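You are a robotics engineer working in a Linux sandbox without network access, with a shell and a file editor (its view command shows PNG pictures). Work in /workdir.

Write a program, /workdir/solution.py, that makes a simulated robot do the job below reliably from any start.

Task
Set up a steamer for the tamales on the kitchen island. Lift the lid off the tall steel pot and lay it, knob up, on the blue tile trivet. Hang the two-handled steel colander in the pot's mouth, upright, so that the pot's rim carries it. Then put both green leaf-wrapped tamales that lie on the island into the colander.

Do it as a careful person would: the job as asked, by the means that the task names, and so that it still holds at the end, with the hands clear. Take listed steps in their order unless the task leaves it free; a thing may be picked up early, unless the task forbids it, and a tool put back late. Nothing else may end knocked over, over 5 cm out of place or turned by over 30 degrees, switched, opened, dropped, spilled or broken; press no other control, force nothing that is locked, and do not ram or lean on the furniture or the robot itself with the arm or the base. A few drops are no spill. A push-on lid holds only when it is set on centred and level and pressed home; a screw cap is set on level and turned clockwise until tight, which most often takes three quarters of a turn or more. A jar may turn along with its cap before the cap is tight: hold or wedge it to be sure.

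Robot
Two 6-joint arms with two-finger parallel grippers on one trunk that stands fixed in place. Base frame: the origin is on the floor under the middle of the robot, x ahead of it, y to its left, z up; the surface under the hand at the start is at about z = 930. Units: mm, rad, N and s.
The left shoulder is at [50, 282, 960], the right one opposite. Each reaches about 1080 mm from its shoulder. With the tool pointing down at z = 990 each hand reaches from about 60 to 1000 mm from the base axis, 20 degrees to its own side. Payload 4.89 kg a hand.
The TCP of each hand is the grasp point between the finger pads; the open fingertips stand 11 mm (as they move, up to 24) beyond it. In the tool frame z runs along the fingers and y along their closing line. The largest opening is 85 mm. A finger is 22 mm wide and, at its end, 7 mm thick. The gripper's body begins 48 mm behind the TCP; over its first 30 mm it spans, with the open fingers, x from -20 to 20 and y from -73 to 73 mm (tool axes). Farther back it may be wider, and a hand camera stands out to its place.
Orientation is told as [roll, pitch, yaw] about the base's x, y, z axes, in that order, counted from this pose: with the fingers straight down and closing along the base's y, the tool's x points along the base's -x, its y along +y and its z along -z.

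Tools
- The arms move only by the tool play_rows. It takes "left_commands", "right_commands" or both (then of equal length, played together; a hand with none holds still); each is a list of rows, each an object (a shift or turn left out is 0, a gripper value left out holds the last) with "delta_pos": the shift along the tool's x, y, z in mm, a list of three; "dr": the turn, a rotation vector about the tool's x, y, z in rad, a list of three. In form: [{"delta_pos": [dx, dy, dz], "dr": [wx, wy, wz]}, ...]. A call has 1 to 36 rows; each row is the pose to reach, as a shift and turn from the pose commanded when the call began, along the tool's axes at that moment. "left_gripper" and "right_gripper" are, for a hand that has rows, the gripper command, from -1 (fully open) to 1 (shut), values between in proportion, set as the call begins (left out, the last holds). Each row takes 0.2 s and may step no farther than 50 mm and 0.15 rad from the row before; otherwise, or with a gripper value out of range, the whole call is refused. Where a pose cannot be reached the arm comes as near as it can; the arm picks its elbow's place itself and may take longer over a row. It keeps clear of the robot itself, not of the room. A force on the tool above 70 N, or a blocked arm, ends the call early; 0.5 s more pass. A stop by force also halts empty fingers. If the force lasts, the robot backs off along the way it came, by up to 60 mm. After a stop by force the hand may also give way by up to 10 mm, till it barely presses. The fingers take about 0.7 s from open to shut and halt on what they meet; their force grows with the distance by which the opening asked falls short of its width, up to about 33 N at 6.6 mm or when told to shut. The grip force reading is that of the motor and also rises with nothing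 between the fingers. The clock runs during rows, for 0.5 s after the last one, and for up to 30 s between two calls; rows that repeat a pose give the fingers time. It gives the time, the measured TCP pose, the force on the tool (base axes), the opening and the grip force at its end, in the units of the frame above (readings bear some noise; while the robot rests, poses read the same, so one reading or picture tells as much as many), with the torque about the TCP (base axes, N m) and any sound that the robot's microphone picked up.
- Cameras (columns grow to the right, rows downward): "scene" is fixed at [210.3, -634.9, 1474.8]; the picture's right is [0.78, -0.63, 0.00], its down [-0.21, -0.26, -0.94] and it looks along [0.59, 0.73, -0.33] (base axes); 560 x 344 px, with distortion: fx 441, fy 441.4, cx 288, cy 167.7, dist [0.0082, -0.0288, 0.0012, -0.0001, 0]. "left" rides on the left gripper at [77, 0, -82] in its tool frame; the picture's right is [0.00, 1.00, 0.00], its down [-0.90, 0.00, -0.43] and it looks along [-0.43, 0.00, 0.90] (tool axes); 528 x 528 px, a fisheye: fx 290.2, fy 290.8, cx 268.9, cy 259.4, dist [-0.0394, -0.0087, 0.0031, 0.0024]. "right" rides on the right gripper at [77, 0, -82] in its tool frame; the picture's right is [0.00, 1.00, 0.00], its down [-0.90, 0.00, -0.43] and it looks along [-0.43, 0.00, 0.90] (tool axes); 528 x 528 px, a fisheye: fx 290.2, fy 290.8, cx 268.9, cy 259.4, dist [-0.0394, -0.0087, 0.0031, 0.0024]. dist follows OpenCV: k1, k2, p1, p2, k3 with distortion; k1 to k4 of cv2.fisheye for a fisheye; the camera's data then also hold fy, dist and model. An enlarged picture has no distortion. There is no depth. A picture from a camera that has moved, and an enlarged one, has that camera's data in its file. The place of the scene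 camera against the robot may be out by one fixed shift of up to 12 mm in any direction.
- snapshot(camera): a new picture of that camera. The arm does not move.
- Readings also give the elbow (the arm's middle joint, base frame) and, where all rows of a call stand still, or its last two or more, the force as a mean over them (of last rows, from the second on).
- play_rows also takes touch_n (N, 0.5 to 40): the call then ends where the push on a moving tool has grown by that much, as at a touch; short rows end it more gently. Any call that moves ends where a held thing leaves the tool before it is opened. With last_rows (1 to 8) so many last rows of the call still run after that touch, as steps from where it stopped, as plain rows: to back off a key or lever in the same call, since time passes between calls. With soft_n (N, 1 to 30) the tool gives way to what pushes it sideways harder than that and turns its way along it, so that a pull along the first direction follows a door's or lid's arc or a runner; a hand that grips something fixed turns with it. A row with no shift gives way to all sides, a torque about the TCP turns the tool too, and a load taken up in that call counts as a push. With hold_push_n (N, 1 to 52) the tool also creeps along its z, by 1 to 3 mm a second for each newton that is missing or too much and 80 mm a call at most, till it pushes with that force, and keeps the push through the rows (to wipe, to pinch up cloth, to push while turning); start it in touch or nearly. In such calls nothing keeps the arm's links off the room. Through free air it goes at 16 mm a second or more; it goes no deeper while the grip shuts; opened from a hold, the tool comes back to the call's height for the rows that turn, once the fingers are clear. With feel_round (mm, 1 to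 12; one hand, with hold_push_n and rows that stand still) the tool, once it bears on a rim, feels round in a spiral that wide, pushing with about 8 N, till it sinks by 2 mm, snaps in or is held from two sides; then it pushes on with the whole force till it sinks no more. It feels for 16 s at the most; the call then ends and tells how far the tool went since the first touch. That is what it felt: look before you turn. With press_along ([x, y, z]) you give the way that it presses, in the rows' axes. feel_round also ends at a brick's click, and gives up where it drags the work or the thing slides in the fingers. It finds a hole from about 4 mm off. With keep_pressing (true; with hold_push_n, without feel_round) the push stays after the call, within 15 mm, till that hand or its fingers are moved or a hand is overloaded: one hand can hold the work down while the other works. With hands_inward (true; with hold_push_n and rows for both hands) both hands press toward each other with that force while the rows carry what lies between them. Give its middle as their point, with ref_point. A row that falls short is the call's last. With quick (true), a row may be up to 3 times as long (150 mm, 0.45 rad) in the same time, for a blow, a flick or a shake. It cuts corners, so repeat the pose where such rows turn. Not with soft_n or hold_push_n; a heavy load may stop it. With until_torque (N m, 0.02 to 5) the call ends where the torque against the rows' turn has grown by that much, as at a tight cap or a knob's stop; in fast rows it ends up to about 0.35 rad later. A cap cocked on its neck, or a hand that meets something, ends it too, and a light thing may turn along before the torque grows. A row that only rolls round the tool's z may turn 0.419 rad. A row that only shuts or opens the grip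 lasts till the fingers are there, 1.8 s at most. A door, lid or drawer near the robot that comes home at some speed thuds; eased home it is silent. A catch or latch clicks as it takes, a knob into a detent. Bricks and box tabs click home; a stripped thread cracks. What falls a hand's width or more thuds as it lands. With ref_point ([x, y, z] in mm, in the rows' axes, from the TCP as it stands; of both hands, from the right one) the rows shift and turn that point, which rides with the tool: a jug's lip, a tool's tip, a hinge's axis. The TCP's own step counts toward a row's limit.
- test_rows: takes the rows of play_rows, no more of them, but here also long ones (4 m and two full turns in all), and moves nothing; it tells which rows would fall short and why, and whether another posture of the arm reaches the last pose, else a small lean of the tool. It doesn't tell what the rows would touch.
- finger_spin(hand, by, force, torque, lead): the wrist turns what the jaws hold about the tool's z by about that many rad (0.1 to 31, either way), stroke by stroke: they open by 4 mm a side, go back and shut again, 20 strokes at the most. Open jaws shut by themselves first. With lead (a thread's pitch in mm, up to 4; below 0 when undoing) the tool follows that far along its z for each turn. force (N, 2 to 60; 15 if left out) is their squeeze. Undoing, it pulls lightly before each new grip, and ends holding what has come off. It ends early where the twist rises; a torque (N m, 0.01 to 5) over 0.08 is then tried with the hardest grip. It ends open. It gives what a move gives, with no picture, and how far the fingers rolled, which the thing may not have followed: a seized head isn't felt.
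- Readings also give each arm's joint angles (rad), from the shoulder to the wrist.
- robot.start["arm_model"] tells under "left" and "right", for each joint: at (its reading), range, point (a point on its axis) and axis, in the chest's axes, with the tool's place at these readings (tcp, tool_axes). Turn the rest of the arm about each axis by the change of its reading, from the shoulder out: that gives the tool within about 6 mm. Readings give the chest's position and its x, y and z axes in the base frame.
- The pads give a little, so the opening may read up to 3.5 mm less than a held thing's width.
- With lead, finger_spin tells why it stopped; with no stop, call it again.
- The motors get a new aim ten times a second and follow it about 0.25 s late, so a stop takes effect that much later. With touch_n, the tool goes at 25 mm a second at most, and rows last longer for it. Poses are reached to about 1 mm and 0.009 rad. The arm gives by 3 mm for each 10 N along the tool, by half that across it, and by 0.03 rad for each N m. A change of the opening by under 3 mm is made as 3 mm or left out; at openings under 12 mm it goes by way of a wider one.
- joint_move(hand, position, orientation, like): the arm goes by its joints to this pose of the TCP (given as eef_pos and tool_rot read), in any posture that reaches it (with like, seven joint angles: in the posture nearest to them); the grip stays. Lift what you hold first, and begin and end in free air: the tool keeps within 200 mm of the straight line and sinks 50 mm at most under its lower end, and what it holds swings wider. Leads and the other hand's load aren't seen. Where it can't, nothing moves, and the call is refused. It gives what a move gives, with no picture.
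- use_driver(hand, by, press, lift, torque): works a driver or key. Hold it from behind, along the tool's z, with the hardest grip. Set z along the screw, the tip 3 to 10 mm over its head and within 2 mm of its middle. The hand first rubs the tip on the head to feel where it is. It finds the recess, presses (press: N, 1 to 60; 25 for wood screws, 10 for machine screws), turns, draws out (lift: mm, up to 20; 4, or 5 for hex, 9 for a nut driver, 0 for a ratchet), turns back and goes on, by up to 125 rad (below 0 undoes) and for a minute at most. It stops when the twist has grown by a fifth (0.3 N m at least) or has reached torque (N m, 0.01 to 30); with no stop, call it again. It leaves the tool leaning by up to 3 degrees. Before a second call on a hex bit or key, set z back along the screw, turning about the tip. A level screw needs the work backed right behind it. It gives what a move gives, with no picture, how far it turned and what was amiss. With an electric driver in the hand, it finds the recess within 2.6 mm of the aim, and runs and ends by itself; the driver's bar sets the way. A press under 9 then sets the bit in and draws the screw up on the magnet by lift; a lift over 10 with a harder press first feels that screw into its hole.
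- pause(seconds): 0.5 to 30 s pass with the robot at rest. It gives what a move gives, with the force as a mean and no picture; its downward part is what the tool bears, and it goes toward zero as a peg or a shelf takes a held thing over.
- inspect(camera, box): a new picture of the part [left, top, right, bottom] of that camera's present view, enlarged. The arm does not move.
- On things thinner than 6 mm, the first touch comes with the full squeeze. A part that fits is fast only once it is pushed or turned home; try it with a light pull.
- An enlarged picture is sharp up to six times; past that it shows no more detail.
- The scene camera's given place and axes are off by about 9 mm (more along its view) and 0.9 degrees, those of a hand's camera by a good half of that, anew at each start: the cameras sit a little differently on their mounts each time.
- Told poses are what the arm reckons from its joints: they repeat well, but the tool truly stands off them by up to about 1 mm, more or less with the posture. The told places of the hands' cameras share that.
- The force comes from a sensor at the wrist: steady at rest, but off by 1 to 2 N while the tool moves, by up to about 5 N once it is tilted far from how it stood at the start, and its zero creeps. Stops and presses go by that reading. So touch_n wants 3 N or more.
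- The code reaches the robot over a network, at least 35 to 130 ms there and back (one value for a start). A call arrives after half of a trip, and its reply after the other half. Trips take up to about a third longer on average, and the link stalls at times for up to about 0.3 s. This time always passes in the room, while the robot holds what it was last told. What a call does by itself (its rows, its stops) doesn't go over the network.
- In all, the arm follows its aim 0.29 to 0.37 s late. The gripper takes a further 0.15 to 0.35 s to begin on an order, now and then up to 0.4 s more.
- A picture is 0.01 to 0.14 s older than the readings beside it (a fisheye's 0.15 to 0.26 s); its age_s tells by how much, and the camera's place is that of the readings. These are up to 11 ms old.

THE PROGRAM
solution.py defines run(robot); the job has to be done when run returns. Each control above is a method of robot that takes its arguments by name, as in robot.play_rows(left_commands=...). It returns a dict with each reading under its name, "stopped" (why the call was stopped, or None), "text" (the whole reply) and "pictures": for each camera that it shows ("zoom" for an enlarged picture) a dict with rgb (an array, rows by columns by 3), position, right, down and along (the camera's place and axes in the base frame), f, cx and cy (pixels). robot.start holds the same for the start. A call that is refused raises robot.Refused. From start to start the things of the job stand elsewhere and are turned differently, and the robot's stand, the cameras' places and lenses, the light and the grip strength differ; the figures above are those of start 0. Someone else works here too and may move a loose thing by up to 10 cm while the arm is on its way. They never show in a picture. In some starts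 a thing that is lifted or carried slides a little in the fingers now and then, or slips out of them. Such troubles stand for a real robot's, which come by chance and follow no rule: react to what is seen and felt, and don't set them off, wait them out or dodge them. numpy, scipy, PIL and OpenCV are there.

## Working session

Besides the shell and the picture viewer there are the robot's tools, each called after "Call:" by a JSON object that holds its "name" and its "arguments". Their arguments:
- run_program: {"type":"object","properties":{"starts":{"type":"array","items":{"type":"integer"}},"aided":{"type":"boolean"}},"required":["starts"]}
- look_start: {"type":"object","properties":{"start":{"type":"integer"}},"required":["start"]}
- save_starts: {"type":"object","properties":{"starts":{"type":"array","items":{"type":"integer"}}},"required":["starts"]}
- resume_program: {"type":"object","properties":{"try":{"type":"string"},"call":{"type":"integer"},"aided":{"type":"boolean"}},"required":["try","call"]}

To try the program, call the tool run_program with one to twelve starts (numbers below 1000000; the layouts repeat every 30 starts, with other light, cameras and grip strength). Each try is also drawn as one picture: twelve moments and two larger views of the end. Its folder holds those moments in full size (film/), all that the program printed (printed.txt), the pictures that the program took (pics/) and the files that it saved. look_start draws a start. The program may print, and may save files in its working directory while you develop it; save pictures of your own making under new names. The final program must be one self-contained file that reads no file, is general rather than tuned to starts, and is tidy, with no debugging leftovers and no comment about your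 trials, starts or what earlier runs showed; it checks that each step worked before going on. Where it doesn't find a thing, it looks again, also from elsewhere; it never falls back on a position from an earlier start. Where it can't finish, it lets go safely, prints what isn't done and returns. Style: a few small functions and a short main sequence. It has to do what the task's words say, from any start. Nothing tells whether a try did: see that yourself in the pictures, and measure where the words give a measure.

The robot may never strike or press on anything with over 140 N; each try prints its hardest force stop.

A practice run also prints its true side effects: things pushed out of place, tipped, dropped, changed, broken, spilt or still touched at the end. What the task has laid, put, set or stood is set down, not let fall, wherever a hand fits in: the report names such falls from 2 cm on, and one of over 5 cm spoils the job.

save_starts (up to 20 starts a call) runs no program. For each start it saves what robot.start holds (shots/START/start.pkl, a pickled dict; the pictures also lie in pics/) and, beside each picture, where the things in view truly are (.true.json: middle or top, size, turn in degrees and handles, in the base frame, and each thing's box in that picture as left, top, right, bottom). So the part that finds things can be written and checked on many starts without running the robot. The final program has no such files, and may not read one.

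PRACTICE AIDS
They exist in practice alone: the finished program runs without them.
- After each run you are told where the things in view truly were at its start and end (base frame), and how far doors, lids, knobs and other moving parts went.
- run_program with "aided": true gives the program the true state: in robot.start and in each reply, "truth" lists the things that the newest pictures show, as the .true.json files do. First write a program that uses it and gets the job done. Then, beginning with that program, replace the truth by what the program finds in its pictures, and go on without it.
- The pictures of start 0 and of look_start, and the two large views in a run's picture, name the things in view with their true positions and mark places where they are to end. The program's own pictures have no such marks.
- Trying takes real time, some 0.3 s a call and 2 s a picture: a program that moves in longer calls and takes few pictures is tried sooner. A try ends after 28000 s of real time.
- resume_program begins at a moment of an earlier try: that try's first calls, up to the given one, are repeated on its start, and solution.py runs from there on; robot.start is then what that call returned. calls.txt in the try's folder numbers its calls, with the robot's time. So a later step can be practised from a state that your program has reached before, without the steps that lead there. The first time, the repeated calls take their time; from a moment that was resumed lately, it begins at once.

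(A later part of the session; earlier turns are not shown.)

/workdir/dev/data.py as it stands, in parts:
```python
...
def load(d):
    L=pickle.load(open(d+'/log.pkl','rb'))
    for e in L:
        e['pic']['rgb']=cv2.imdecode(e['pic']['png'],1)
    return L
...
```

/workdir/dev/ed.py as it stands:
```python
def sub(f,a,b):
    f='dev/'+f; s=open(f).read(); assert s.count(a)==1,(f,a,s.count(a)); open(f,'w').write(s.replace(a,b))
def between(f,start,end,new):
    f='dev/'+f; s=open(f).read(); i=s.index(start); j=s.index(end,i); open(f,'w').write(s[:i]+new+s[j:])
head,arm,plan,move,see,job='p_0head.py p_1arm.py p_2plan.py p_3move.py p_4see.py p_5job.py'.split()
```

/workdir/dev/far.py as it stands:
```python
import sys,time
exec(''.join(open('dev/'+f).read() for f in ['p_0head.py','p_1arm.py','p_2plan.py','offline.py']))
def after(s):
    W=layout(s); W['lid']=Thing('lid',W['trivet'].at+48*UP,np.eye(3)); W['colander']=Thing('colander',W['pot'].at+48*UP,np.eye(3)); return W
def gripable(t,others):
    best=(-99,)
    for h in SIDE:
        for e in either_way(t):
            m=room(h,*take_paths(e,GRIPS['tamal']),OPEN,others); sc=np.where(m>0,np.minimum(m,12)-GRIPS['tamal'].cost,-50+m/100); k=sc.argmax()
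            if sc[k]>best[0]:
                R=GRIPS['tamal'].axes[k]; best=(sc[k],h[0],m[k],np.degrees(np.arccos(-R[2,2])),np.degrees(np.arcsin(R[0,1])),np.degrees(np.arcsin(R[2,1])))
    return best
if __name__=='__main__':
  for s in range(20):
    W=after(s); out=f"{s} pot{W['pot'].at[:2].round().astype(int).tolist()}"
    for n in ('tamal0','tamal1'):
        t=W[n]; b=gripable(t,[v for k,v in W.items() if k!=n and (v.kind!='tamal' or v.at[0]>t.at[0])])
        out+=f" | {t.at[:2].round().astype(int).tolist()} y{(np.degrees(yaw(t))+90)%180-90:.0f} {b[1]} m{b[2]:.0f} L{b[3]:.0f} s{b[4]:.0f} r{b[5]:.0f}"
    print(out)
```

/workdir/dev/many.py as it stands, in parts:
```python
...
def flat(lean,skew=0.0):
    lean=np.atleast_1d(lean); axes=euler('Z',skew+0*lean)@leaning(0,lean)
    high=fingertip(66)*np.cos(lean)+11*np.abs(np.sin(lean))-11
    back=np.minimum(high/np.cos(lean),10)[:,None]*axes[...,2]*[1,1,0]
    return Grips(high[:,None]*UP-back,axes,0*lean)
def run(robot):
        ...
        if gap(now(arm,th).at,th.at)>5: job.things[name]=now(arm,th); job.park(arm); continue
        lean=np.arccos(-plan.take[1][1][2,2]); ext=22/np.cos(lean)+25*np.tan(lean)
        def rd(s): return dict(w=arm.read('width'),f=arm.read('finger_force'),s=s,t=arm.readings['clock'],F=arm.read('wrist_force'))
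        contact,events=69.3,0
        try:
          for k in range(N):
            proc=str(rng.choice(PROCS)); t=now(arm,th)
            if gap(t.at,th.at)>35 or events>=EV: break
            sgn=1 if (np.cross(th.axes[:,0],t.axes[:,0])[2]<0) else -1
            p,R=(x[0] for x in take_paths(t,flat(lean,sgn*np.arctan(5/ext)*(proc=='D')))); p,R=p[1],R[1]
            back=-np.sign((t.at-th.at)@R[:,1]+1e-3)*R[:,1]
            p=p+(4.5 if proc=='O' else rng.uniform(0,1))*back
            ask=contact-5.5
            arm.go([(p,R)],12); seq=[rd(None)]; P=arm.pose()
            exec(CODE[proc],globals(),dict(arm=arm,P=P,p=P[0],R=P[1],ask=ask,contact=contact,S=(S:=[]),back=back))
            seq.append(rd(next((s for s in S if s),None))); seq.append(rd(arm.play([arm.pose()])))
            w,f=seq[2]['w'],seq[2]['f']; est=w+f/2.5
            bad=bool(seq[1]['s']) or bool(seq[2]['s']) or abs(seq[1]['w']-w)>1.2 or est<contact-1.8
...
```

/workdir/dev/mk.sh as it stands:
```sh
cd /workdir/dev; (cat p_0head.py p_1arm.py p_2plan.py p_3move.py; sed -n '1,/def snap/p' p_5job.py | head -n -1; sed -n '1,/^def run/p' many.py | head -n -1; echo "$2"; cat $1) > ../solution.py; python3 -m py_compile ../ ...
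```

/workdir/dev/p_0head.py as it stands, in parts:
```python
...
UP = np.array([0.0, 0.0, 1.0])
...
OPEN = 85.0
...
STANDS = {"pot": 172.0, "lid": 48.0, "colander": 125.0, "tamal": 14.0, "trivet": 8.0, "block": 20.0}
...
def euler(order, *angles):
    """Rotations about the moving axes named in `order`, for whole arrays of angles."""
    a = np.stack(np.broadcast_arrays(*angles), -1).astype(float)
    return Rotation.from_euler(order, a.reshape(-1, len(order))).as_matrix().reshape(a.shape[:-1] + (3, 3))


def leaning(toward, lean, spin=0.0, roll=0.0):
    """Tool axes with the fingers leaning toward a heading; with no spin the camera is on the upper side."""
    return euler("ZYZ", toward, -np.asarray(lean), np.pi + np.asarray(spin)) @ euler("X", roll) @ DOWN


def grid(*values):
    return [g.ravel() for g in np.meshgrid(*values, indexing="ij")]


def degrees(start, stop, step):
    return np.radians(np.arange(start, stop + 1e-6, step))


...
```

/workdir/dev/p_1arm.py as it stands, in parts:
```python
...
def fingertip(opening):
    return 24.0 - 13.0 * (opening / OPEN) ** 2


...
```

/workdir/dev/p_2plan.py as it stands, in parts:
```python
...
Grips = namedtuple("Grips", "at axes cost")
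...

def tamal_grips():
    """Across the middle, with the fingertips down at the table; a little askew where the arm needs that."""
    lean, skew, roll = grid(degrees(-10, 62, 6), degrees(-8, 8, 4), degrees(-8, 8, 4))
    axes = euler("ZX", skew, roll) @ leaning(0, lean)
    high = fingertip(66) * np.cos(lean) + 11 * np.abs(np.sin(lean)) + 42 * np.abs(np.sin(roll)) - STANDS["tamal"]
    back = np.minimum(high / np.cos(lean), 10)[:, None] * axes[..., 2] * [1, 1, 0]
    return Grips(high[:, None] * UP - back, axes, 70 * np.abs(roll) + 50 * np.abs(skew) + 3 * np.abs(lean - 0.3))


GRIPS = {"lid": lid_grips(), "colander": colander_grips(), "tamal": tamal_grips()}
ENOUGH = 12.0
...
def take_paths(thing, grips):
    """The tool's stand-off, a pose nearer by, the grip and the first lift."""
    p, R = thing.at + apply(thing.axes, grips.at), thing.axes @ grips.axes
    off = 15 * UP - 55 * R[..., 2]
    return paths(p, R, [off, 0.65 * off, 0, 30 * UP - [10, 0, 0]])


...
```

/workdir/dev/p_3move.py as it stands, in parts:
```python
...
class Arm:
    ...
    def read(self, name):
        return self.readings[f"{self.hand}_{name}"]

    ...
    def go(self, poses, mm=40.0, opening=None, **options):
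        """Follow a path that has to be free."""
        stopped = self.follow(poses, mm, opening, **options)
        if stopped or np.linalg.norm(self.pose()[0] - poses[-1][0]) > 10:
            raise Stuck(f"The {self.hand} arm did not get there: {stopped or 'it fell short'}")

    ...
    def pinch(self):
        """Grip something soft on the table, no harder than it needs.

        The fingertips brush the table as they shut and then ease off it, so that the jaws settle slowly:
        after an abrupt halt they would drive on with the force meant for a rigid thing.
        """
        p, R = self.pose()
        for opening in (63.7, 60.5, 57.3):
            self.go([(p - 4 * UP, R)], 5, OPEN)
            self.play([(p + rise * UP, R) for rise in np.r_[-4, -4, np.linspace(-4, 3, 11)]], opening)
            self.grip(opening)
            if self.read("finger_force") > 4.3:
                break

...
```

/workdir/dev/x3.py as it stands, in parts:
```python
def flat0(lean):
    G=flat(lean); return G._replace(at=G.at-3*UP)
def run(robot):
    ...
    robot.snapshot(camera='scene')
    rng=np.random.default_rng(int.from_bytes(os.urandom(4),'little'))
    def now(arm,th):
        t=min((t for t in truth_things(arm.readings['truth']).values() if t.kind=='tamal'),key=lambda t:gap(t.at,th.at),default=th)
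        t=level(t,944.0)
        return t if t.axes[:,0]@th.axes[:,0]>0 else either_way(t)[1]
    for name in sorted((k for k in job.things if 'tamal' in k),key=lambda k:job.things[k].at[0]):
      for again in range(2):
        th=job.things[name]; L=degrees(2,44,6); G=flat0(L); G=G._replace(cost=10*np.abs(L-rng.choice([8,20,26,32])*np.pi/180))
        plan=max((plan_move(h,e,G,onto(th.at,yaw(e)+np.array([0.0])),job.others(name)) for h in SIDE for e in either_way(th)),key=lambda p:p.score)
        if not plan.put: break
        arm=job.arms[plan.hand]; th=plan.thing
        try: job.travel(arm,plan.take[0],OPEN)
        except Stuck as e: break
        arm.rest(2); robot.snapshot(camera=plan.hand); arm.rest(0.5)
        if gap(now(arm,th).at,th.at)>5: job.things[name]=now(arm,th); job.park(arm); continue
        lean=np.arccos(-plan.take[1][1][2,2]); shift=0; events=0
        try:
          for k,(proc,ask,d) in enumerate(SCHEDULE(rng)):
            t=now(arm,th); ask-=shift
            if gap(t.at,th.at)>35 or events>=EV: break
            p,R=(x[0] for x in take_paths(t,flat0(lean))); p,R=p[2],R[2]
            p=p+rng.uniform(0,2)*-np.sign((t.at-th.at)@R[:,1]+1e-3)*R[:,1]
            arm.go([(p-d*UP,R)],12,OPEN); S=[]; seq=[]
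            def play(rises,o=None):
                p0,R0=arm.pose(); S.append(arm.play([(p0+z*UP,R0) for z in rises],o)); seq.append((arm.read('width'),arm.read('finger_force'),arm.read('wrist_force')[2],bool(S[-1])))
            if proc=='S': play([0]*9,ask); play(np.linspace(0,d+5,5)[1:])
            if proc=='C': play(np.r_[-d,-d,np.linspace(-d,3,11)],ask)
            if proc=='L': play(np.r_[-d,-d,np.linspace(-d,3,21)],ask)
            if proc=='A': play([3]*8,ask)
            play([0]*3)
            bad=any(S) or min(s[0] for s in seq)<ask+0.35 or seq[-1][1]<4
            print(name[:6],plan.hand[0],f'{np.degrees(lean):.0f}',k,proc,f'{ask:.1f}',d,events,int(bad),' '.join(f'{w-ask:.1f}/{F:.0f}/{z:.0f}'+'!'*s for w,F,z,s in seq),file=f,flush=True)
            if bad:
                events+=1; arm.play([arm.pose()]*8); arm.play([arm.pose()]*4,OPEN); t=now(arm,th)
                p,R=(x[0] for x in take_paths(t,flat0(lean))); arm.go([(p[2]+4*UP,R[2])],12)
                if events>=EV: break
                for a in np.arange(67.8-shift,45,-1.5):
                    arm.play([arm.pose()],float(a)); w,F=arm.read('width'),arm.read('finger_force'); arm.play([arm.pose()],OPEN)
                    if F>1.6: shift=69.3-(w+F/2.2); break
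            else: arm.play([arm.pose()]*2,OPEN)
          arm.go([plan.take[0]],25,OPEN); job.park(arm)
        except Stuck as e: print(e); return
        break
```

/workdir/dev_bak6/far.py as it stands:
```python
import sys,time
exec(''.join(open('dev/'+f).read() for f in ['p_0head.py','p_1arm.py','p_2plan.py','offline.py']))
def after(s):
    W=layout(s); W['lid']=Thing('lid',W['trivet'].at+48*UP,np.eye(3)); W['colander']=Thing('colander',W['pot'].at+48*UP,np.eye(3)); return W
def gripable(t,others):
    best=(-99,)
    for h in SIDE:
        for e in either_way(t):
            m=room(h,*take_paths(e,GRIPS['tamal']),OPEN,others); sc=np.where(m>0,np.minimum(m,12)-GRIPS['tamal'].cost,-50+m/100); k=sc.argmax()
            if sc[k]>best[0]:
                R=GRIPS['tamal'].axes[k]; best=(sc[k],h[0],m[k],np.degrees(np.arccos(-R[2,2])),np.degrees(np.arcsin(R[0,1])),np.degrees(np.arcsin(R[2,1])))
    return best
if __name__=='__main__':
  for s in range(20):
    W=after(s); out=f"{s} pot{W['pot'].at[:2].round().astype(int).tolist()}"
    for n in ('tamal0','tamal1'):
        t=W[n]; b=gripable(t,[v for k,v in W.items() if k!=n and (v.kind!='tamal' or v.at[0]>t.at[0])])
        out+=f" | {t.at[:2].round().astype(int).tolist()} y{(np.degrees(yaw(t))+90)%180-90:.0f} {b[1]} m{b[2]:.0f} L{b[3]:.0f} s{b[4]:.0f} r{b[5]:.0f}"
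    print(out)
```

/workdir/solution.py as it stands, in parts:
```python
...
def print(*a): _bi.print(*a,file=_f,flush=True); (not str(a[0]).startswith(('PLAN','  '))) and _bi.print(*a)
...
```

```bash
cd /workdir && python3 - <<'E'
import pickle,glob,numpy as np
for d in sorted(glob.glob('runs/04[56]*')):
    L=pickle.load(open(d+'/many.pkl','rb'))
    if d.endswith('045_start33'): print({k:v for k,v in L[0].items() if k!='seq'},L[0]['seq'][-1])
    for name in dict.fromkeys(x['name'] for x in L):
        S=[x for x in L if x['name']==name]; a=S[0]
        print(d[5:],a['hand'][0],f"L{a['lean']:.0f}",' '.join(f"{x.get('proc','')}{x['seq'][-1]['w']-x.get('ask',63.7):.1f}/{x['seq'][-1]['f']:.0f}"+("!" if x['bad'] else '') for x in S))
E
sed -n '/^def run/,$p' runs/045_start33/solution.py | grep -n "skew\|proc\|PROCS" | cut -c1-220; grep -n "^PROCS\|^N=" runs/04[56]_start33/solution.py
```

```text
{'name': 'tamal4', 'hand': 'left', 'k': 0, 'lean': np.float64(31.99999999999999), 'v': {'ask': 64.0, 'delta': 5.0, 'off': 0.7188609620002469, 'skew': np.float64(0.11972209220531961), 'turned': np.float64(6.0000000000000036)}, 'bad': True} {'w': 64.8, 'f': 1.6, 's': 'stopped in row 1 (left hand): the held thing left the tool; the commanded pose is now the measured one', 't': 26.5}
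045_start33 l L32 1.1/2! 1.1/3 0.3/5 -0.5/6 1.9/3 0.0/0! 1.4/0! -0.8/2! 1.4/1! 4.3/0
045_start33 r L8 2.7/10 3.0/10 2.2/11 2.2/9 2.2/3! 2.2/6 1.9/0! 1.1/4 1.1/3 3.5/0
045_start34 r L32 3.8/16 3.5/16 4.1/16 3.5/17 4.1/16 3.8/22 3.2/8 3.8/12 4.8/19 4.1/2
045_start43 l L44 3.6/7 3.6/14 3.6/14 2.9/12 4.0/12 4.3/11 2.9/6 3.6/9 3.6/11 4.0/3
045_start43 l L44 2.9/6 4.3/11 4.0/10 2.9/12 4.6/12 4.3/14 2.9/11 3.6/11 4.3/14 2.9/4
045_start60 r L20 4.1/10 5.1/11 5.1/10 4.8/9 3.8/10 4.8/11 4.8/9 5.1/9 3.8/10 4.8/2
045_start60 r L32 3.8/7 3.5/9 4.8/9 3.2/7 3.8/7 4.1/8 4.1/7 4.1/8 3.5/8 5.1/2
045_start61 r L44 3.9/15 4.3/16 4.8/12 4.3/15 4.3/11 4.3/15 3.9/16 4.8/14 4.3/11 4.3/3
045_start63 l L8 3.5/16 3.9/11 3.0/17 3.9/12 3.0/14 3.9/14 3.0/16 3.9/16 3.0/14 3.9/1
045_start63 r L44 2.3/3 1.8/0! 0.2/4 1.8/2! 1.2/3 0.7/4 1.2/1! 2.3/2! 0.0/4 4.6/0
046_start33 l L8 1.1/10 1.9/9 1.4/11 1.4/8 1.4/10 0.3/7!
046_start34 r L32 1.6/9 2.2/14 2.2/12 1.6/8 1.9/10 1.9/14 3.2/14!
046_start63 l L8 1.8/10 2.3/12 2.3/12 1.4/11 1.8/11 1.8/14 1.8/9 2.3/12 2.3/13 4.4/5
046_start63 r L8 1.8/10 1.8/14 2.3/18 1.8/9 2.3/12 2.3/16 1.4/11 1.8/13 2.3/12 4.6/6
24:            v['skew']=np.arctan(v['delta']/ext)*(-1)**k
25:            p,R=(x[0] for x in take_paths(t,flat(lean,v['skew']))); p,R=p[1]+v['off']*R[1][:,1],R[1]
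```

```bash
cd /workdir && python3 - <<'E'
s=open('dev/x3.py').read()
s=s.replace("                if events>=EV: break\n","")
s=s.replace("if F>1.6: shift=69.3-(w+F/2.2); break","if F>1.6: shift=69.3-(w+F/2.2); print('dent',round(shift,1),file=f,flush=True); break")
s=s.replace("if proc=='A': play([3]*8,ask)","if proc=='A': play([0]*8,ask)")
s=s.replace("if proc=='C': play(np.r_[-d,-d,np.linspace(-d,3,11)],ask)","if proc=='C': play(np.r_[0,0,np.linspace(0,d+3,11)],ask)\n            if proc=='V': play(np.r_[[0]*6,np.arange(0,d+4,0.6)],ask)")
s=s.replace("np.arange(67.8-shift,45,-1.5)","np.arange(67.8-shift,45,-1.0)")
open('dev/x3.py','w').write(s)
E
bash dev/mk.sh x3.py "EV=1
def SCHEDULE(rng): return [('A',63.7,-2.0) for k in range(14)]"
```

```text
(no output)
```

Call:
{"name": "run_program", "arguments": {"starts": [33,34,44,63], "aided": true}}

```text
start 33: the program ran to its end; ended at 97 s after 50 calls; force stops 0; side effects: tamal broken; picture: runs/059_start33/film.png
truly, at the start (base frame, mm): stock pot lid middle [889.0, 80.0, 1123.0], turned 86.0 degrees; tile trivet middle [889.0, 361.0, 934.0], turned -23.0 degrees; colander middle [487.0, 78.0, 992.0], turned -70.0 degrees; stock pot middle [889.0, 80.0, 1016.0], turned 86.0 degrees; leaf-wrapped tamal middle [473.0, -198.0, 944.0], turned -166.0 degrees; leaf-wrapped tamal middle [808.0, -157.0, 944.0], turned -87.0 degrees
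truly, at the end (base frame, mm): stock pot lid middle [889.0, 80.0, 1123.0], turned 86.0 degrees; tile trivet middle [889.0, 361.0, 934.0], turned -23.0 degrees; colander middle [487.0, 78.0, 992.0], turned -70.0 degrees; stock pot middle [889.0, 80.0, 1016.0], turned 86.0 degrees; leaf-wrapped tamal middle [473.0, -196.0, 944.0], turned -166.0 degrees; leaf-wrapped tamal middle [807.0, -156.0, 944.0], turned -87.0 degrees

start 34: the program ran to its end; ended at 56 s after 34 calls; force stops 0; side effects: tamal broken; picture: runs/059_start34/film.png
truly, at the start (base frame, mm): stock pot lid middle [916.0, 86.0, 1123.0], turned 172.0 degrees; tile trivet middle [937.0, 350.0, 934.0], turned -111.0 degrees; colander middle [573.0, 45.0, 992.0], turned 176.0 degrees; stock pot middle [916.0, 86.0, 1016.0], turned 172.0 degrees; leaf-wrapped tamal middle [493.0, -282.0, 944.0], turned 56.0 degrees; leaf-wrapped tamal middle [936.0, -262.0, 944.0], turned 1.0 degrees
truly, at the end (base frame, mm): stock pot lid middle [916.0, 86.0, 1123.0], turned 172.0 degrees; tile trivet middle [937.0, 350.0, 934.0], turned -111.0 degrees; colander middle [573.0, 45.0, 992.0], turned 176.0 degrees; stock pot middle [916.0, 86.0, 1016.0], turned 172.0 degrees; leaf-wrapped tamal middle [494.0, -282.0, 944.0], turned 56.0 degrees; leaf-wrapped tamal middle [936.0, -262.0, 944.0], turned 1.0 degrees

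start 44: the program ran to its end; ended at 63 s after 32 calls; force stops 0; side effects: tamal broken; picture: runs/059_start44/film.png
truly, at the start (base frame, mm): stock pot lid middle [906.0, 41.0, 1123.0], turned 175.0 degrees; tile trivet middle [827.0, 385.0, 934.0], turned 51.0 degrees; colander middle [511.0, 20.0, 992.0], turned 90.0 degrees; stock pot middle [906.0, 41.0, 1016.0], turned 175.0 degrees; leaf-wrapped tamal middle [646.0, -232.0, 944.0], turned 139.0 degrees; leaf-wrapped tamal middle [1018.0, -167.0, 944.0], turned -57.0 degrees
truly, at the end (base frame, mm): stock pot lid middle [906.0, 41.0, 1123.0], turned 175.0 degrees; tile trivet middle [827.0, 385.0, 934.0], turned 51.0 degrees; colander middle [511.0, 20.0, 992.0], turned 90.0 degrees; stock pot middle [906.0, 41.0, 1016.0], turned 175.0 degrees; leaf-wrapped tamal middle [647.0, -232.0, 944.0], turned 139.0 degrees; leaf-wrapped tamal middle [1018.0, -167.0, 944.0], turned -57.0 degrees

start 63: the program ran to its end; ended at 198 s after 109 calls; force stops 0; side effects: tamal broken; picture: runs/059_start63/film.png
truly, at the start (base frame, mm): stock pot lid middle [889.0, 80.0, 1123.0], turned 86.0 degrees; tile trivet middle [889.0, 361.0, 934.0], turned -23.0 degrees; colander middle [487.0, 78.0, 992.0], turned -70.0 degrees; stock pot middle [889.0, 80.0, 1016.0], turned 86.0 degrees; leaf-wrapped tamal middle [473.0, -198.0, 944.0], turned -166.0 degrees; leaf-wrapped tamal middle [808.0, -157.0, 944.0], turned -87.0 degrees
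truly, at the end (base frame, mm): stock pot lid middle [889.0, 80.0, 1123.0], turned 86.0 degrees; tile trivet middle [889.0, 361.0, 934.0], turned -23.0 degrees; colander middle [487.0, 78.0, 992.0], turned -70.0 degrees; stock pot middle [889.0, 80.0, 1016.0], turned 86.0 degrees; leaf-wrapped tamal middle [479.0, -198.0, 944.0], turned -166.0 degrees; leaf-wrapped tamal middle [733.0, -103.0, 944.0], turned -87.0 degrees
```

```bash
cd /workdir && for d in runs/059*; do echo $d; cat $d/x.txt | cut -c1-70 | sed 's/^tamal[0-9]* //; s/ 63.7 -2.0//' | awk '{printf "%s | ", $0} END{print ""}'; done; sed -n '12,20p' runs/059_start44/calls.txt
```

```text
runs/059_start33
l 32 0 A 0 1 -0.5/6/1! -0.8/6/-1 | dent 4.0 | r 26 0 A 0 1 0.8/10/-1! -0.8/4/-0 | dent 4.5 | 
runs/059_start34
r 8 0 A 0 0 1.6/10/0 1.6/10/0 | r 8 1 A 0 1 1.6/0/0! 1.6/0/1 | dent 5.7 | 
runs/059_start44
r 20 0 A 0 1 0.3/0/0! 0.7/1/-0 | dent 5.7 | 
runs/059_start63
l 32 0 A 0 0 1.8/11/5 1.8/10/4 | l 32 1 A 0 0 2.3/11/3 2.3/10/3 | l 32 2 A 0 0 1.4/12/0 1.4/12/1 | l 32 3 A 0 0 1.8/11/4 1.8/11/4 | l 32 4 A 0 0 1.8/10/4 1.8/10/3 | l 32 5 A 0 0 1.8/10/1 1.8/11/1 | l 32 6 A 0 0 1.8/10/1 1.8/11/1 | l 32 7 A 0 0 1.8/10/1 1.8/9/1 | l 32 8 A 0 0 1.8/11/3 1.8/12/3 | l 32 9 A 0 0 1.8/11/4 1.8/12/4 | l 32 10 A 0 0 1.8/11/4 1.8/10/6 | l 32 11 A 0 0 1.8/9/1 1.8/9/1 | l 32 12 A 0 0 1.8/10/4 1.8/10/4 | l 32 13 A 0 0 1.8/11/2 1.8/11/1 | r 20 0 A 0 0 1.8/12/3 1.8/11/3 | r 20 1 A 0 0 1.8/10/-0 1.8/10/-0 | r 20 2 A 0 1 9.4/0/-1! 0.2/2/0 | dent 5.7 | 
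12 26.5 s play_rows
13 28.8 s play_rows
14 30.1 s play_rows
15 32.5 s play_rows
16 34.4 s play_rows
17 35.3 s play_rows
18 36.6 s play_rows
19 38.0 s play_rows
20 39.3 s play_rows
```

```bash
cd /workdir; bash dev/mk.sh x3.py "EV=3
def SCHEDULE(rng): return [[('A',66.4,-2.0),('A',65.7,-2.0),('C',65.7,4.0),('C',66.4,4.0)][rng.integers(4)] for k in range(24)]"
cat > dev/xs.py <<'E'
import sys,glob,collections
T=collections.defaultdict(lambda:[0,0])
for d in sorted(glob.glob('runs/'+sys.argv[1])):
    out=d[5:]; last=None; shift=0
    for l in open(d+'/x.txt'):
        w=l.split()
        if w[0]=='dent': out+=f'({w[1]})'; shift=float(w[1]); continue
        if w[3]=='0': out+=f'\n  {w[1]}{w[2]}:'; shift=0
        a=float(w[5])+shift; r,F,_=w[-1].split('/'); ev=any('!' in x for x in w[9:]) or w[8]=='1'
        out+=f" {w[4]}{a%10:.1f}:{r}/{F}"+'!'*ev; T[w[4],round(a*2)/2][0]+=ev; T[w[4],round(a*2)/2][1]+=1
    print(out)
print(sorted(T.items()))
E
sed -i 's/or seq\[-1\]\[1\]<4$/or seq[-1][1]<2.6/; s/<ask+0.35/<ask-0.3/' dev/x3.py;  bash dev/mk.sh x3.py "EV=3
def SCHEDULE(rng): return [[('A',66.4,-2.0),('A',65.7,-2.0),('C',65.7,4.0),('C',66.4,4.0)][rng.integers(4)] for k in range(20)]"; grep -n "bad=" solution.py
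```

```text
618:            bad=any(S) or min(s[0] for s in seq)<ask-0.3 or seq[-1][1]<2.6
```

Call:
{"name": "run_program", "arguments": {"starts": [33,34,44,63,61], "aided": true}}

```text
start 33: the program ran to its end; ended at 228 s after 128 calls; force stops 0; side effects: tamal broken; tamal broken; picture: runs/060_start33/film.png
truly, at the start (base frame, mm): stock pot lid middle [889.0, 80.0, 1123.0], turned 86.0 degrees; tile trivet middle [889.0, 361.0, 934.0], turned -23.0 degrees; colander middle [487.0, 78.0, 992.0], turned -70.0 degrees; stock pot middle [889.0, 80.0, 1016.0], turned 86.0 degrees; leaf-wrapped tamal middle [473.0, -198.0, 944.0], turned -166.0 degrees; leaf-wrapped tamal middle [808.0, -157.0, 944.0], turned -87.0 degrees
truly, at the end (base frame, mm): stock pot lid middle [889.0, 80.0, 1123.0], turned 86.0 degrees; tile trivet middle [889.0, 361.0, 934.0], turned -23.0 degrees; colander middle [487.0, 78.0, 992.0], turned -70.0 degrees; stock pot middle [889.0, 80.0, 1016.0], turned 86.0 degrees; leaf-wrapped tamal middle [478.0, -195.0, 944.0], turned -166.0 degrees; leaf-wrapped tamal middle [809.0, -154.0, 944.0], turned -87.0 degrees

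start 34: the program ran to its end; ended at 128 s after 76 calls; force stops 0; side effects: tamal broken; picture: runs/060_start34/film.png
truly, at the start (base frame, mm): stock pot lid middle [916.0, 86.0, 1123.0], turned 172.0 degrees; tile trivet middle [937.0, 350.0, 934.0], turned -111.0 degrees; colander middle [573.0, 45.0, 992.0], turned 176.0 degrees; stock pot middle [916.0, 86.0, 1016.0], turned 172.0 degrees; leaf-wrapped tamal middle [493.0, -282.0, 944.0], turned 56.0 degrees; leaf-wrapped tamal middle [936.0, -262.0, 944.0], turned 1.0 degrees
truly, at the end (base frame, mm): stock pot lid middle [916.0, 86.0, 1123.0], turned 172.0 degrees; tile trivet middle [937.0, 350.0, 934.0], turned -111.0 degrees; colander middle [573.0, 45.0, 992.0], turned 176.0 degrees; stock pot middle [916.0, 86.0, 1016.0], turned 172.0 degrees; leaf-wrapped tamal middle [495.0, -275.0, 944.0], turned 56.0 degrees; leaf-wrapped tamal middle [936.0, -262.0, 944.0], turned 1.0 degrees

start 44: the program ran to its end; ended at 105 s after 60 calls; force stops 0; side effects: tamal broken; picture: runs/060_start44/film.png
truly, at the start (base frame, mm): stock pot lid middle [906.0, 41.0, 1123.0], turned 175.0 degrees; tile trivet middle [827.0, 385.0, 934.0], turned 51.0 degrees; colander middle [511.0, 20.0, 992.0], turned 90.0 degrees; stock pot middle [906.0, 41.0, 1016.0], turned 175.0 degrees; leaf-wrapped tamal middle [646.0, -232.0, 944.0], turned 139.0 degrees; leaf-wrapped tamal middle [1018.0, -167.0, 944.0], turned -57.0 degrees
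truly, at the end (base frame, mm): stock pot lid middle [906.0, 41.0, 1123.0], turned 175.0 degrees; tile trivet middle [827.0, 385.0, 934.0], turned 51.0 degrees; colander middle [511.0, 20.0, 992.0], turned 90.0 degrees; stock pot middle [906.0, 41.0, 1016.0], turned 175.0 degrees; leaf-wrapped tamal middle [640.0, -227.0, 944.0], turned 139.0 degrees; leaf-wrapped tamal middle [1018.0, -167.0, 944.0], turned -57.0 degrees

start 63: the program ran to its end; ended at 249 s after 144 calls; force stops 0; side effects: tamal broken; tamal broken; picture: runs/060_start63/film.png
truly, at the start (base frame, mm): stock pot lid middle [889.0, 80.0, 1123.0], turned 86.0 degrees; tile trivet middle [889.0, 361.0, 934.0], turned -23.0 degrees; colander middle [487.0, 78.0, 992.0], turned -70.0 degrees; stock pot middle [889.0, 80.0, 1016.0], turned 86.0 degrees; leaf-wrapped tamal middle [473.0, -198.0, 944.0], turned -166.0 degrees; leaf-wrapped tamal middle [808.0, -157.0, 944.0], turned -87.0 degrees
truly, at the end (base frame, mm): stock pot lid middle [889.0, 80.0, 1123.0], turned 86.0 degrees; tile trivet middle [889.0, 361.0, 934.0], turned -23.0 degrees; colander middle [487.0, 78.0, 992.0], turned -70.0 degrees; stock pot middle [889.0, 80.0, 1016.0], turned 86.0 degrees; leaf-wrapped tamal middle [474.0, -200.0, 944.0], turned -166.0 degrees; leaf-wrapped tamal middle [808.0, -153.0, 944.0], turned -87.0 degrees

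start 61: the program ran to its end; ended at 201 s after 114 calls; force stops 0; side effects: tamal broken; picture: runs/060_start61/film.png
truly, at the start (base frame, mm): stock pot lid middle [909.0, 67.0, 1123.0], turned -100.0 degrees; tile trivet middle [803.0, 373.0, 934.0], turned 147.0 degrees; colander middle [551.0, 80.0, 992.0], turned 84.0 degrees; stock pot middle [909.0, 67.0, 1016.0], turned -100.0 degrees; leaf-wrapped tamal middle [768.0, -266.0, 944.0], turned 102.0 degrees; leaf-wrapped tamal middle [1014.0, -179.0, 944.0], turned -174.0 degrees
truly, at the end (base frame, mm): stock pot lid middle [909.0, 67.0, 1123.0], turned -100.0 degrees; tile trivet middle [803.0, 373.0, 934.0], turned 147.0 degrees; colander middle [551.0, 80.0, 992.0], turned 84.0 degrees; stock pot middle [909.0, 67.0, 1016.0], turned -100.0 degrees; leaf-wrapped tamal middle [770.0, -275.0, 944.0], turned 102.0 degrees; leaf-wrapped tamal middle [1014.0, -179.0, 944.0], turned -174.0 degrees
```

```bash
cd /workdir && python3 dev/xs.py '060*'
```

```text
060_start33
  l26: C6.4:0.8/3 C5.7:0.2/0!(4.2) A5.7:1.4/5 C6.4:1.0/3 A5.7:1.7/0!(8.4) C6.4:0.9/4 A6.4:1.1/5 A6.4:0.3/6 C6.4:-0.8/3!(10.2)
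  r20: C6.4:1.1/0!(3.8) A6.4:0.3/1!(7.1) C5.7:-1.1/6!(9.7)
060_start34
  r32: A6.4:0.8/4 C6.4:0.8/4 A5.7:0.9/6 C5.7:-0.1/8 C5.7:-0.1/8 A5.7:0.2/0!(3.7) A5.7:1.4/5 A5.7:0.7/7 C5.7:-0.9/6!(5.2) A6.4:0.2/2!(7.5)
060_start44
  r32: C6.4:0.8/3 C5.7:-0.9/3!(2.9) C6.4:0.5/2!(4.9) C5.7:1.2/5 A5.7:0.8/1!(8.1)
060_start61
  r20: A6.4:0.8/4 A5.7:0.7/5 A5.7:1.1/5 A6.4:1.2/4 C5.7:1.1/4 C5.7:0.7/5 C5.7:0.2/6 A6.4:0.8/4 A6.4:0.8/4 A5.7:0.7/6 A6.4:1.2/4 C6.4:0.8/3 C6.4:0.8/3 A5.7:1.5/4 A5.7:0.2/0!(4.4) A6.4:-4.5/19!(6.9) C6.4:0.8/4 A5.7:1.3/7 A6.4:0.8/4 A5.7:1.3/6
060_start63
  l8: C6.4:0.8/3 A6.4:1.2/4 C5.7:0.8/1!(2.5) A6.4:1.2/4 C5.7:1.2/5 A5.7:1.7/5 A6.4:0.5/6 A6.4:0.5/5 C5.7:1.7/5!(2.7) A6.4:0.7/0!(6.6)
  r26: A5.7:0.8/0!(2.7) C5.7:0.9/5 A6.4:0.2/5 C6.4:0.2/5 C6.4:0.2/4 A5.7:1.4/4 C6.4:0.7/1!(4.7) C5.7:1.1/1!(6.7)
[(('A', 65.5), [5, 17]), (('A', 66.5), [4, 18]), (('C', 65.5), [7, 15]), (('C', 66.5), [4, 15])]
```

```bash
cd /workdir; python3 - <<'E'
s=open('dev/x3.py').read()
s=s.replace("def flat0(lean):\n    G=flat(lean);","def flat0(lean,skew=0.0):\n    G=flat(lean,skew);")
s=s.replace("p,R=(x[0] for x in take_paths(t,flat0(lean))); p,R=p[2],R[2]","sgn=1 if (np.cross(th.axes[:,0],t.axes[:,0])[2]<0) else -1\n            p,R=(x[0] for x in take_paths(t,flat0(lean,sgn*np.radians(6)*(proc=='K')))); p,R=p[2],R[2]")
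s=s.replace("if proc=='V':","if proc in 'VK':")
s=s.replace("or seq[-1][1]<2.6","or seq[-1][1]<4")
open('dev/x3.py','w').write(s)
E
bash dev/mk.sh x3.py "EV=2
def SCHEDULE(rng): return [[('V',62.7,6.0),('K',62.7,6.0)][rng.integers(2)] for k in range(36)]"; sed -i "s/{w\[4\]}{a%10:.1f}:{r}/{w[4]}{r}/" dev/xs.py
```

```text
(no output)
```

Call:
{"name": "run_program", "arguments": {"starts": [33,34,44,63], "aided": true}}

```text
start 33: the program ran to its end; ended at 514 s after 216 calls; force stops 0; side effects: tamal broken; tamal broken; picture: runs/061_start33/film.png
truly, at the start (base frame, mm): stock pot lid middle [889.0, 80.0, 1123.0], turned 86.0 degrees; tile trivet middle [889.0, 361.0, 934.0], turned -23.0 degrees; colander middle [487.0, 78.0, 992.0], turned -70.0 degrees; stock pot middle [889.0, 80.0, 1016.0], turned 86.0 degrees; leaf-wrapped tamal middle [473.0, -198.0, 944.0], turned -166.0 degrees; leaf-wrapped tamal middle [808.0, -157.0, 944.0], turned -87.0 degrees
truly, at the end (base frame, mm): stock pot lid middle [889.0, 80.0, 1123.0], turned 86.0 degrees; tile trivet middle [889.0, 361.0, 934.0], turned -23.0 degrees; colander middle [487.0, 78.0, 992.0], turned -70.0 degrees; stock pot middle [889.0, 80.0, 1016.0], turned 86.0 degrees; leaf-wrapped tamal middle [508.0, -188.0, 944.0], turned -167.0 degrees; leaf-wrapped tamal middle [808.0, -140.0, 944.0], turned -92.0 degrees

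start 34: the program ran to its end; ended at 419 s after 170 calls; force stops 0; side effects: tamal broken; picture: runs/061_start34/film.png
truly, at the start (base frame, mm): stock pot lid middle [916.0, 86.0, 1123.0], turned 172.0 degrees; tile trivet middle [937.0, 350.0, 934.0], turned -111.0 degrees; colander middle [573.0, 45.0, 992.0], turned 176.0 degrees; stock pot middle [916.0, 86.0, 1016.0], turned 172.0 degrees; leaf-wrapped tamal middle [493.0, -282.0, 944.0], turned 56.0 degrees; leaf-wrapped tamal middle [936.0, -262.0, 944.0], turned 1.0 degrees
truly, at the end (base frame, mm): stock pot lid middle [916.0, 86.0, 1123.0], turned 172.0 degrees; tile trivet middle [937.0, 350.0, 934.0], turned -111.0 degrees; colander middle [573.0, 45.0, 992.0], turned 176.0 degrees; stock pot middle [916.0, 86.0, 1016.0], turned 172.0 degrees; leaf-wrapped tamal middle [495.0, -281.0, 944.0], turned 56.0 degrees; leaf-wrapped tamal middle [936.0, -262.0, 944.0], turned 1.0 degrees

start 44: the program ran to its end; ended at 330 s after 130 calls; force stops 0; side effects: none; picture: runs/061_start44/film.png
truly, at the start (base frame, mm): stock pot lid middle [906.0, 41.0, 1123.0], turned 175.0 degrees; tile trivet middle [827.0, 385.0, 934.0], turned 51.0 degrees; colander middle [511.0, 20.0, 992.0], turned 90.0 degrees; stock pot middle [906.0, 41.0, 1016.0], turned 175.0 degrees; leaf-wrapped tamal middle [646.0, -232.0, 944.0], turned 139.0 degrees; leaf-wrapped tamal middle [1018.0, -167.0, 944.0], turned -57.0 degrees
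truly, at the end (base frame, mm): stock pot lid middle [906.0, 41.0, 1123.0], turned 175.0 degrees; tile trivet middle [827.0, 385.0, 934.0], turned 51.0 degrees; colander middle [511.0, 20.0, 992.0], turned 90.0 degrees; stock pot middle [906.0, 41.0, 1016.0], turned 175.0 degrees; leaf-wrapped tamal middle [674.0, -255.0, 944.0], turned 143.0 degrees; leaf-wrapped tamal middle [1018.0, -167.0, 944.0], turned -57.0 degrees

start 63: the program ran to its end; ended at 692 s after 276 calls; force stops 0; side effects: none; picture: runs/061_start63/film.png
truly, at the start (base frame, mm): stock pot lid middle [889.0, 80.0, 1123.0], turned 86.0 degrees; tile trivet middle [889.0, 361.0, 934.0], turned -23.0 degrees; colander middle [487.0, 78.0, 992.0], turned -70.0 degrees; stock pot middle [889.0, 80.0, 1016.0], turned 86.0 degrees; leaf-wrapped tamal middle [473.0, -198.0, 944.0], turned -166.0 degrees; leaf-wrapped tamal middle [808.0, -157.0, 944.0], turned -87.0 degrees
truly, at the end (base frame, mm): stock pot lid middle [889.0, 80.0, 1123.0], turned 86.0 degrees; tile trivet middle [889.0, 361.0, 934.0], turned -23.0 degrees; colander middle [487.0, 78.0, 992.0], turned -70.0 degrees; stock pot middle [889.0, 80.0, 1016.0], turned 86.0 degrees; leaf-wrapped tamal middle [506.0, -193.0, 944.0], turned -171.0 degrees; leaf-wrapped tamal middle [806.0, -122.0, 944.0], turned -85.0 degrees
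```

```bash
cd /workdir && python3 dev/xs.py '061*'
```

```text
061_start33
  l32: V1.8/11 V1.8/10 K1.8/12 K1.8/11 K2.1/10 K1.8/10 V1.3/10 K1.8/9 K1.8/9 V1.3/8 V1.3/8 K1.8/8 K1.3/10 V1.8/7 V1.3/9 K1.8/9 K1.8/9 V1.3/8 K1.8/8 K1.8/8 V1.3/8 K1.8/9 K1.3/8 V1.3/7 K1.8/8 K-0.6/3!(6.3) V1.9/15
  r26: K2.1/12 V2.1/10 K2.1/11 V2.1/9 V1.8/11 K2.1/10 K2.1/10 K2.1/10 V0.2/1!(6.0) V2.2/16 V2.2/15 V2.2/14 V2.4/11!(6.1)
061_start34
  r8: V1.9/11 K2.6/16 V1.3/9 V0.7/2!(4.9) K3.3/20 K3.3/20 K3.3/17 K3.0/18 V1.7/12 V1.7/12 V2.4/11 V1.7/11 V1.7/11 K3.3/19 K3.3/18 K3.3/19 K3.3/20 V1.7/11 V1.7/11 K3.3/18 K3.3/18 V1.7/11 K3.3/18 V1.7/11 K3.3/17 V1.7/11 K3.3/16 K3.3/19 K3.3/17 K3.3/19 K3.0/17 V2.4/10 K3.0/19 V2.4/10 K3.0/19 K3.3/18
061_start44
  r26: K2.5/14 V2.1/11 V2.1/10 V2.1/11 V2.1/12 K2.9/16 V1.7/11 K2.5/14 V2.1/11 K2.9/15 V2.1/10 K2.5/13 V2.5/9 V1.7/11 V2.1/9 K2.9/17 K2.9/16 K2.9/14 V1.7/11 K2.9/15 K2.5/12 K2.9/17 K2.1/9 V1.7/7 V1.3/8 K2.1/13 V1.3/8 K1.7/11 V1.7/8
061_start63
  l26: V2.4/12 V2.4/12 K2.4/15 V2.4/11 K2.8/14 K2.8/12 K2.4/14 K2.4/15 K2.4/15 K2.4/15 V2.4/12 V2.2/13 K2.4/14 V2.2/12 K2.4/15 K2.4/13 V2.2/13 K2.8/13 V2.2/12 K2.4/12 K2.4/12 K2.4/14 V2.2/13 K2.4/14 K2.4/12 K2.4/14 K2.4/12 V2.2/12 K2.4/14 K2.4/12 K2.4/13 V2.2/12 V2.2/12 V2.2/12 K2.4/12 V2.2/12
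  r20: K2.8/16 K3.3/19 K3.3/18 V2.4/12 K3.3/18 V2.2/14 V2.2/13 V2.2/12 V2.4/12 K3.3/17 K2.8/17 V2.2/13 V2.2/13 V2.2/14 V2.2/13 K2.8/17 V2.2/13 K2.8/16 K2.8/16 V2.2/11 K3.3/18 K2.8/15 V2.2/13 K2.8/16 V2.4/11 V2.2/12 K2.8/15 V2.2/14
[(('K', 62.5), [1, 91]), (('V', 62.5), [3, 78])]
```

```bash
cd /workdir; python3 - <<'E'
s=open('dev/x3.py').read()
s=s.replace("np.radians(6)*(proc=='K')","np.radians(7.5)*(proc=='K')")
s=s.replace("np.r_[[0]*6,np.arange(0,d+4,0.6)]","np.r_[[0]*4,np.linspace(0,d+3,13)]")
s=s.replace("            t=now(arm,th); ask-=shift\n","            t=now(arm,th); ask-=shift; lean=lean0 if k%2 else max(lean0-0.21*rng.integers(3),0.1)\n")
s=s.replace("shift=0; events=0","lean0=lean; shift=0; events=0").replace("rng.choice([8,20,26,32])","32")
s=s.replace("            arm.go([(p-d*UP,R)],12,OPEN)","            arm.go([(p+4*UP,R),(p-d*UP,R)],12,OPEN)")
open('dev/x3.py','w').write(s)
E
bash dev/mk.sh x3.py "EV=1
def SCHEDULE(rng): return [('K',63.7,5.0) for k in range(30)]"; sed -i "s/{w\[4\]}{r}/L{w[2]}:{r}/" dev/xs.py
python3 - <<'E'
exec(open('dev/ed.py').read())
between(plan,'def tamal_grips():','GRIPS = ','''def tamal_grips():
    """Across the middle, with the fingertips down at the table. A little askew, the pads' edges get a firmer hold."""
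    lean, skew, roll = grid(degrees(-10, 62, 6), degrees(-7.5, 7.5, 7.5), degrees(-8, 8, 4))
    axes = euler("ZX", skew, roll) @ leaning(0, lean)
    high = fingertip(66) * np.cos(lean) + 11 * np.abs(np.sin(lean)) + 42 * np.abs(np.sin(roll)) - STANDS["tamal"]
    back = np.minimum(high / np.cos(lean), 10)[:, None] * axes[..., 2] * [1, 1, 0]
    return Grips(high[:, None] * UP - back, axes, 70 * np.abs(roll) + 8 * (abs(skew) < 0.01) + 3 * np.abs(lean - 0.3))


''')
sub(move,"self.go([(p - 4 * UP, R)], 5, OPEN)","self.go([(p - 5 * UP, R)], 5, OPEN)")
sub(move,"np.r_[-4, -4, np.linspace(-4, 3, 11)]","np.r_[[-5] * 4, np.linspace(-5, 3, 13)]")
E
grep -n -A9 "^def tamal_grips" dev/p_2plan.py | tail -4; python3 dev/far.py | grep -E "^(1|7|8|9|10|14|18) "
```

```text
44-    return Grips(high[:, None] * UP - back, axes, 70 * np.abs(roll) + 8 * (abs(skew) < 0.01) + 3 * np.abs(lean - 0.3))
45-
46-
47-GRIPS = {"lid": lid_grips(), "colander": colander_grips(), "tamal": tamal_grips()}
1 pot[909, 67] | [768, -266] y-78 r m56 L20 s-8 r-0 | [1014, -179] y6 r m12 L32 s-7 r-4
7 pot[799, 100] | [437, -180] y68 l m56 L20 s-8 r-0 | [995, 18] y45 r m10 L56 s7 r-0
8 pot[885, -6] | [748, -312] y84 r m56 L20 s-8 r-0 | [1038, -225] y-26 r m10 L27 s7 r-8
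9 pot[940, 73] | [692, -199] y-27 l m53 L20 s7 r-0 | [870, -197] y-57 r m29 L20 s-8 r-0
10 pot[921, 72] | [525, -313] y-19 l m56 L20 s-8 r-0 | [1022, -283] y0 r m6 L20 s-8 r-0
14 pot[906, 41] | [646, -232] y-41 l m13 L20 s-8 r-0 | [1018, -167] y-57 r m-1 L62 s7 r-8
18 pot[934, 32] | [706, -235] y-7 l m45 L20 s-8 r-0 | [913, -312] y-85 r m22 L20 s-8 r-0
```

Call:
{"name": "run_program", "arguments": {"starts": [33,34,44,61], "aided": true}}

```text
start 33: the program ran to its end; ended at 150 s after 72 calls; force stops 0; side effects: tamal broken; tamal broken; picture: runs/062_start33/film.png
truly, at the start (base frame, mm): stock pot lid middle [889.0, 80.0, 1123.0], turned 86.0 degrees; tile trivet middle [889.0, 361.0, 934.0], turned -23.0 degrees; colander middle [487.0, 78.0, 992.0], turned -70.0 degrees; stock pot middle [889.0, 80.0, 1016.0], turned 86.0 degrees; leaf-wrapped tamal middle [473.0, -198.0, 944.0], turned -166.0 degrees; leaf-wrapped tamal middle [808.0, -157.0, 944.0], turned -87.0 degrees
truly, at the end (base frame, mm): stock pot lid middle [889.0, 80.0, 1123.0], turned 86.0 degrees; tile trivet middle [889.0, 361.0, 934.0], turned -23.0 degrees; colander middle [487.0, 78.0, 992.0], turned -70.0 degrees; stock pot middle [889.0, 80.0, 1016.0], turned 86.0 degrees; leaf-wrapped tamal middle [474.0, -195.0, 944.0], turned -172.0 degrees; leaf-wrapped tamal middle [809.0, -152.0, 944.0], turned -93.0 degrees

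start 34: the program ran to its end; ended at 235 s after 96 calls; force stops 0; side effects: none; picture: runs/062_start34/film.png
truly, at the start (base frame, mm): stock pot lid middle [916.0, 86.0, 1123.0], turned 172.0 degrees; tile trivet middle [937.0, 350.0, 934.0], turned -111.0 degrees; colander middle [573.0, 45.0, 992.0], turned 176.0 degrees; stock pot middle [916.0, 86.0, 1016.0], turned 172.0 degrees; leaf-wrapped tamal middle [493.0, -282.0, 944.0], turned 56.0 degrees; leaf-wrapped tamal middle [936.0, -262.0, 944.0], turned 1.0 degrees
truly, at the end (base frame, mm): stock pot lid middle [916.0, 86.0, 1123.0], turned 172.0 degrees; tile trivet middle [937.0, 350.0, 934.0], turned -111.0 degrees; colander middle [573.0, 45.0, 992.0], turned 176.0 degrees; stock pot middle [916.0, 86.0, 1016.0], turned 172.0 degrees; leaf-wrapped tamal middle [510.0, -250.0, 944.0], turned 57.0 degrees; leaf-wrapped tamal middle [936.0, -262.0, 944.0], turned 1.0 degrees

start 44: the program ran to its end; ended at 241 s after 100 calls; force stops 0; side effects: none; picture: runs/062_start44/film.png
truly, at the start (base frame, mm): stock pot lid middle [906.0, 41.0, 1123.0], turned 175.0 degrees; tile trivet middle [827.0, 385.0, 934.0], turned 51.0 degrees; colander middle [511.0, 20.0, 992.0], turned 90.0 degrees; stock pot middle [906.0, 41.0, 1016.0], turned 175.0 degrees; leaf-wrapped tamal middle [646.0, -232.0, 944.0], turned 139.0 degrees; leaf-wrapped tamal middle [1018.0, -167.0, 944.0], turned -57.0 degrees
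truly, at the end (base frame, mm): stock pot lid middle [906.0, 41.0, 1123.0], turned 175.0 degrees; tile trivet middle [827.0, 385.0, 934.0], turned 51.0 degrees; colander middle [511.0, 20.0, 992.0], turned 90.0 degrees; stock pot middle [906.0, 41.0, 1016.0], turned 175.0 degrees; leaf-wrapped tamal middle [619.0, -207.0, 944.0], turned 132.0 degrees; leaf-wrapped tamal middle [1018.0, -167.0, 944.0], turned -57.0 degrees

start 61: the program ran to its end; ended at 185 s after 76 calls; force stops 0; side effects: none; picture: runs/062_start61/film.png
truly, at the start (base frame, mm): stock pot lid middle [909.0, 67.0, 1123.0], turned -100.0 degrees; tile trivet middle [803.0, 373.0, 934.0], turned 147.0 degrees; colander middle [551.0, 80.0, 992.0], turned 84.0 degrees; stock pot middle [909.0, 67.0, 1016.0], turned -100.0 degrees; leaf-wrapped tamal middle [768.0, -266.0, 944.0], turned 102.0 degrees; leaf-wrapped tamal middle [1014.0, -179.0, 944.0], turned -174.0 degrees
truly, at the end (base frame, mm): stock pot lid middle [909.0, 67.0, 1123.0], turned -100.0 degrees; tile trivet middle [803.0, 373.0, 934.0], turned 147.0 degrees; colander middle [551.0, 80.0, 992.0], turned 84.0 degrees; stock pot middle [909.0, 67.0, 1016.0], turned -100.0 degrees; leaf-wrapped tamal middle [779.0, -301.0, 944.0], turned 106.0 degrees; leaf-wrapped tamal middle [1014.0, -179.0, 944.0], turned -174.0 degrees
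```

```bash
cd /workdir && python3 dev/xs.py '062*'
```

```text
062_start33
  l20: L20:1.9/9 L32:1.9/9 L20:-1.3/3!(5.6)
  r32: L32:1.4/9 L32:1.4/9 L32:-1.3/3!(5.3)
062_start34
  r32: L32:3.8/21 L32:2.9/11 L8:3.2/17 L32:3.2/16 L20:2.9/16 L32:2.9/12 L8:3.5/19 L32:3.2/17 L20:2.9/16 L32:3.2/15 L20:3.2/13 L32:3.2/17 L32:2.9/16 L32:3.2/16 L20:3.2/14 L32:3.2/18 L8:3.2/17 L32:3.2/18 L8:2.9/16 L32:2.9/10 L32:3.2/15
062_start44
  r8: L8:2.7/15 L32:1.9/10 L20:2.3/14 L32:1.9/8 L20:2.7/15 L32:2.3/10 L32:2.3/9 L32:2.7/11 L8:2.7/15 L32:1.9/10 L20:2.7/13 L32:1.9/9 L32:1.9/9 L32:1.5/11 L20:2.3/13 L32:1.9/11 L8:2.7/15 L32:1.5/9 L20:2.7/14 L32:1.9/10 L32:2.3/9 L32:1.9/10
062_start61
  r32: L32:3.9/19 L32:3.5/14 L32:3.9/16 L32:3.5/14 L32:3.9/17 L32:3.1/14 L20:3.9/18 L32:3.9/16 L20:3.9/18 L32:3.9/16 L32:3.1/14 L32:3.9/16 L20:3.9/16 L32:3.9/17 L8:3.1/16 L32:2.7/12
[(('K', 63.5), [2, 65])]
```

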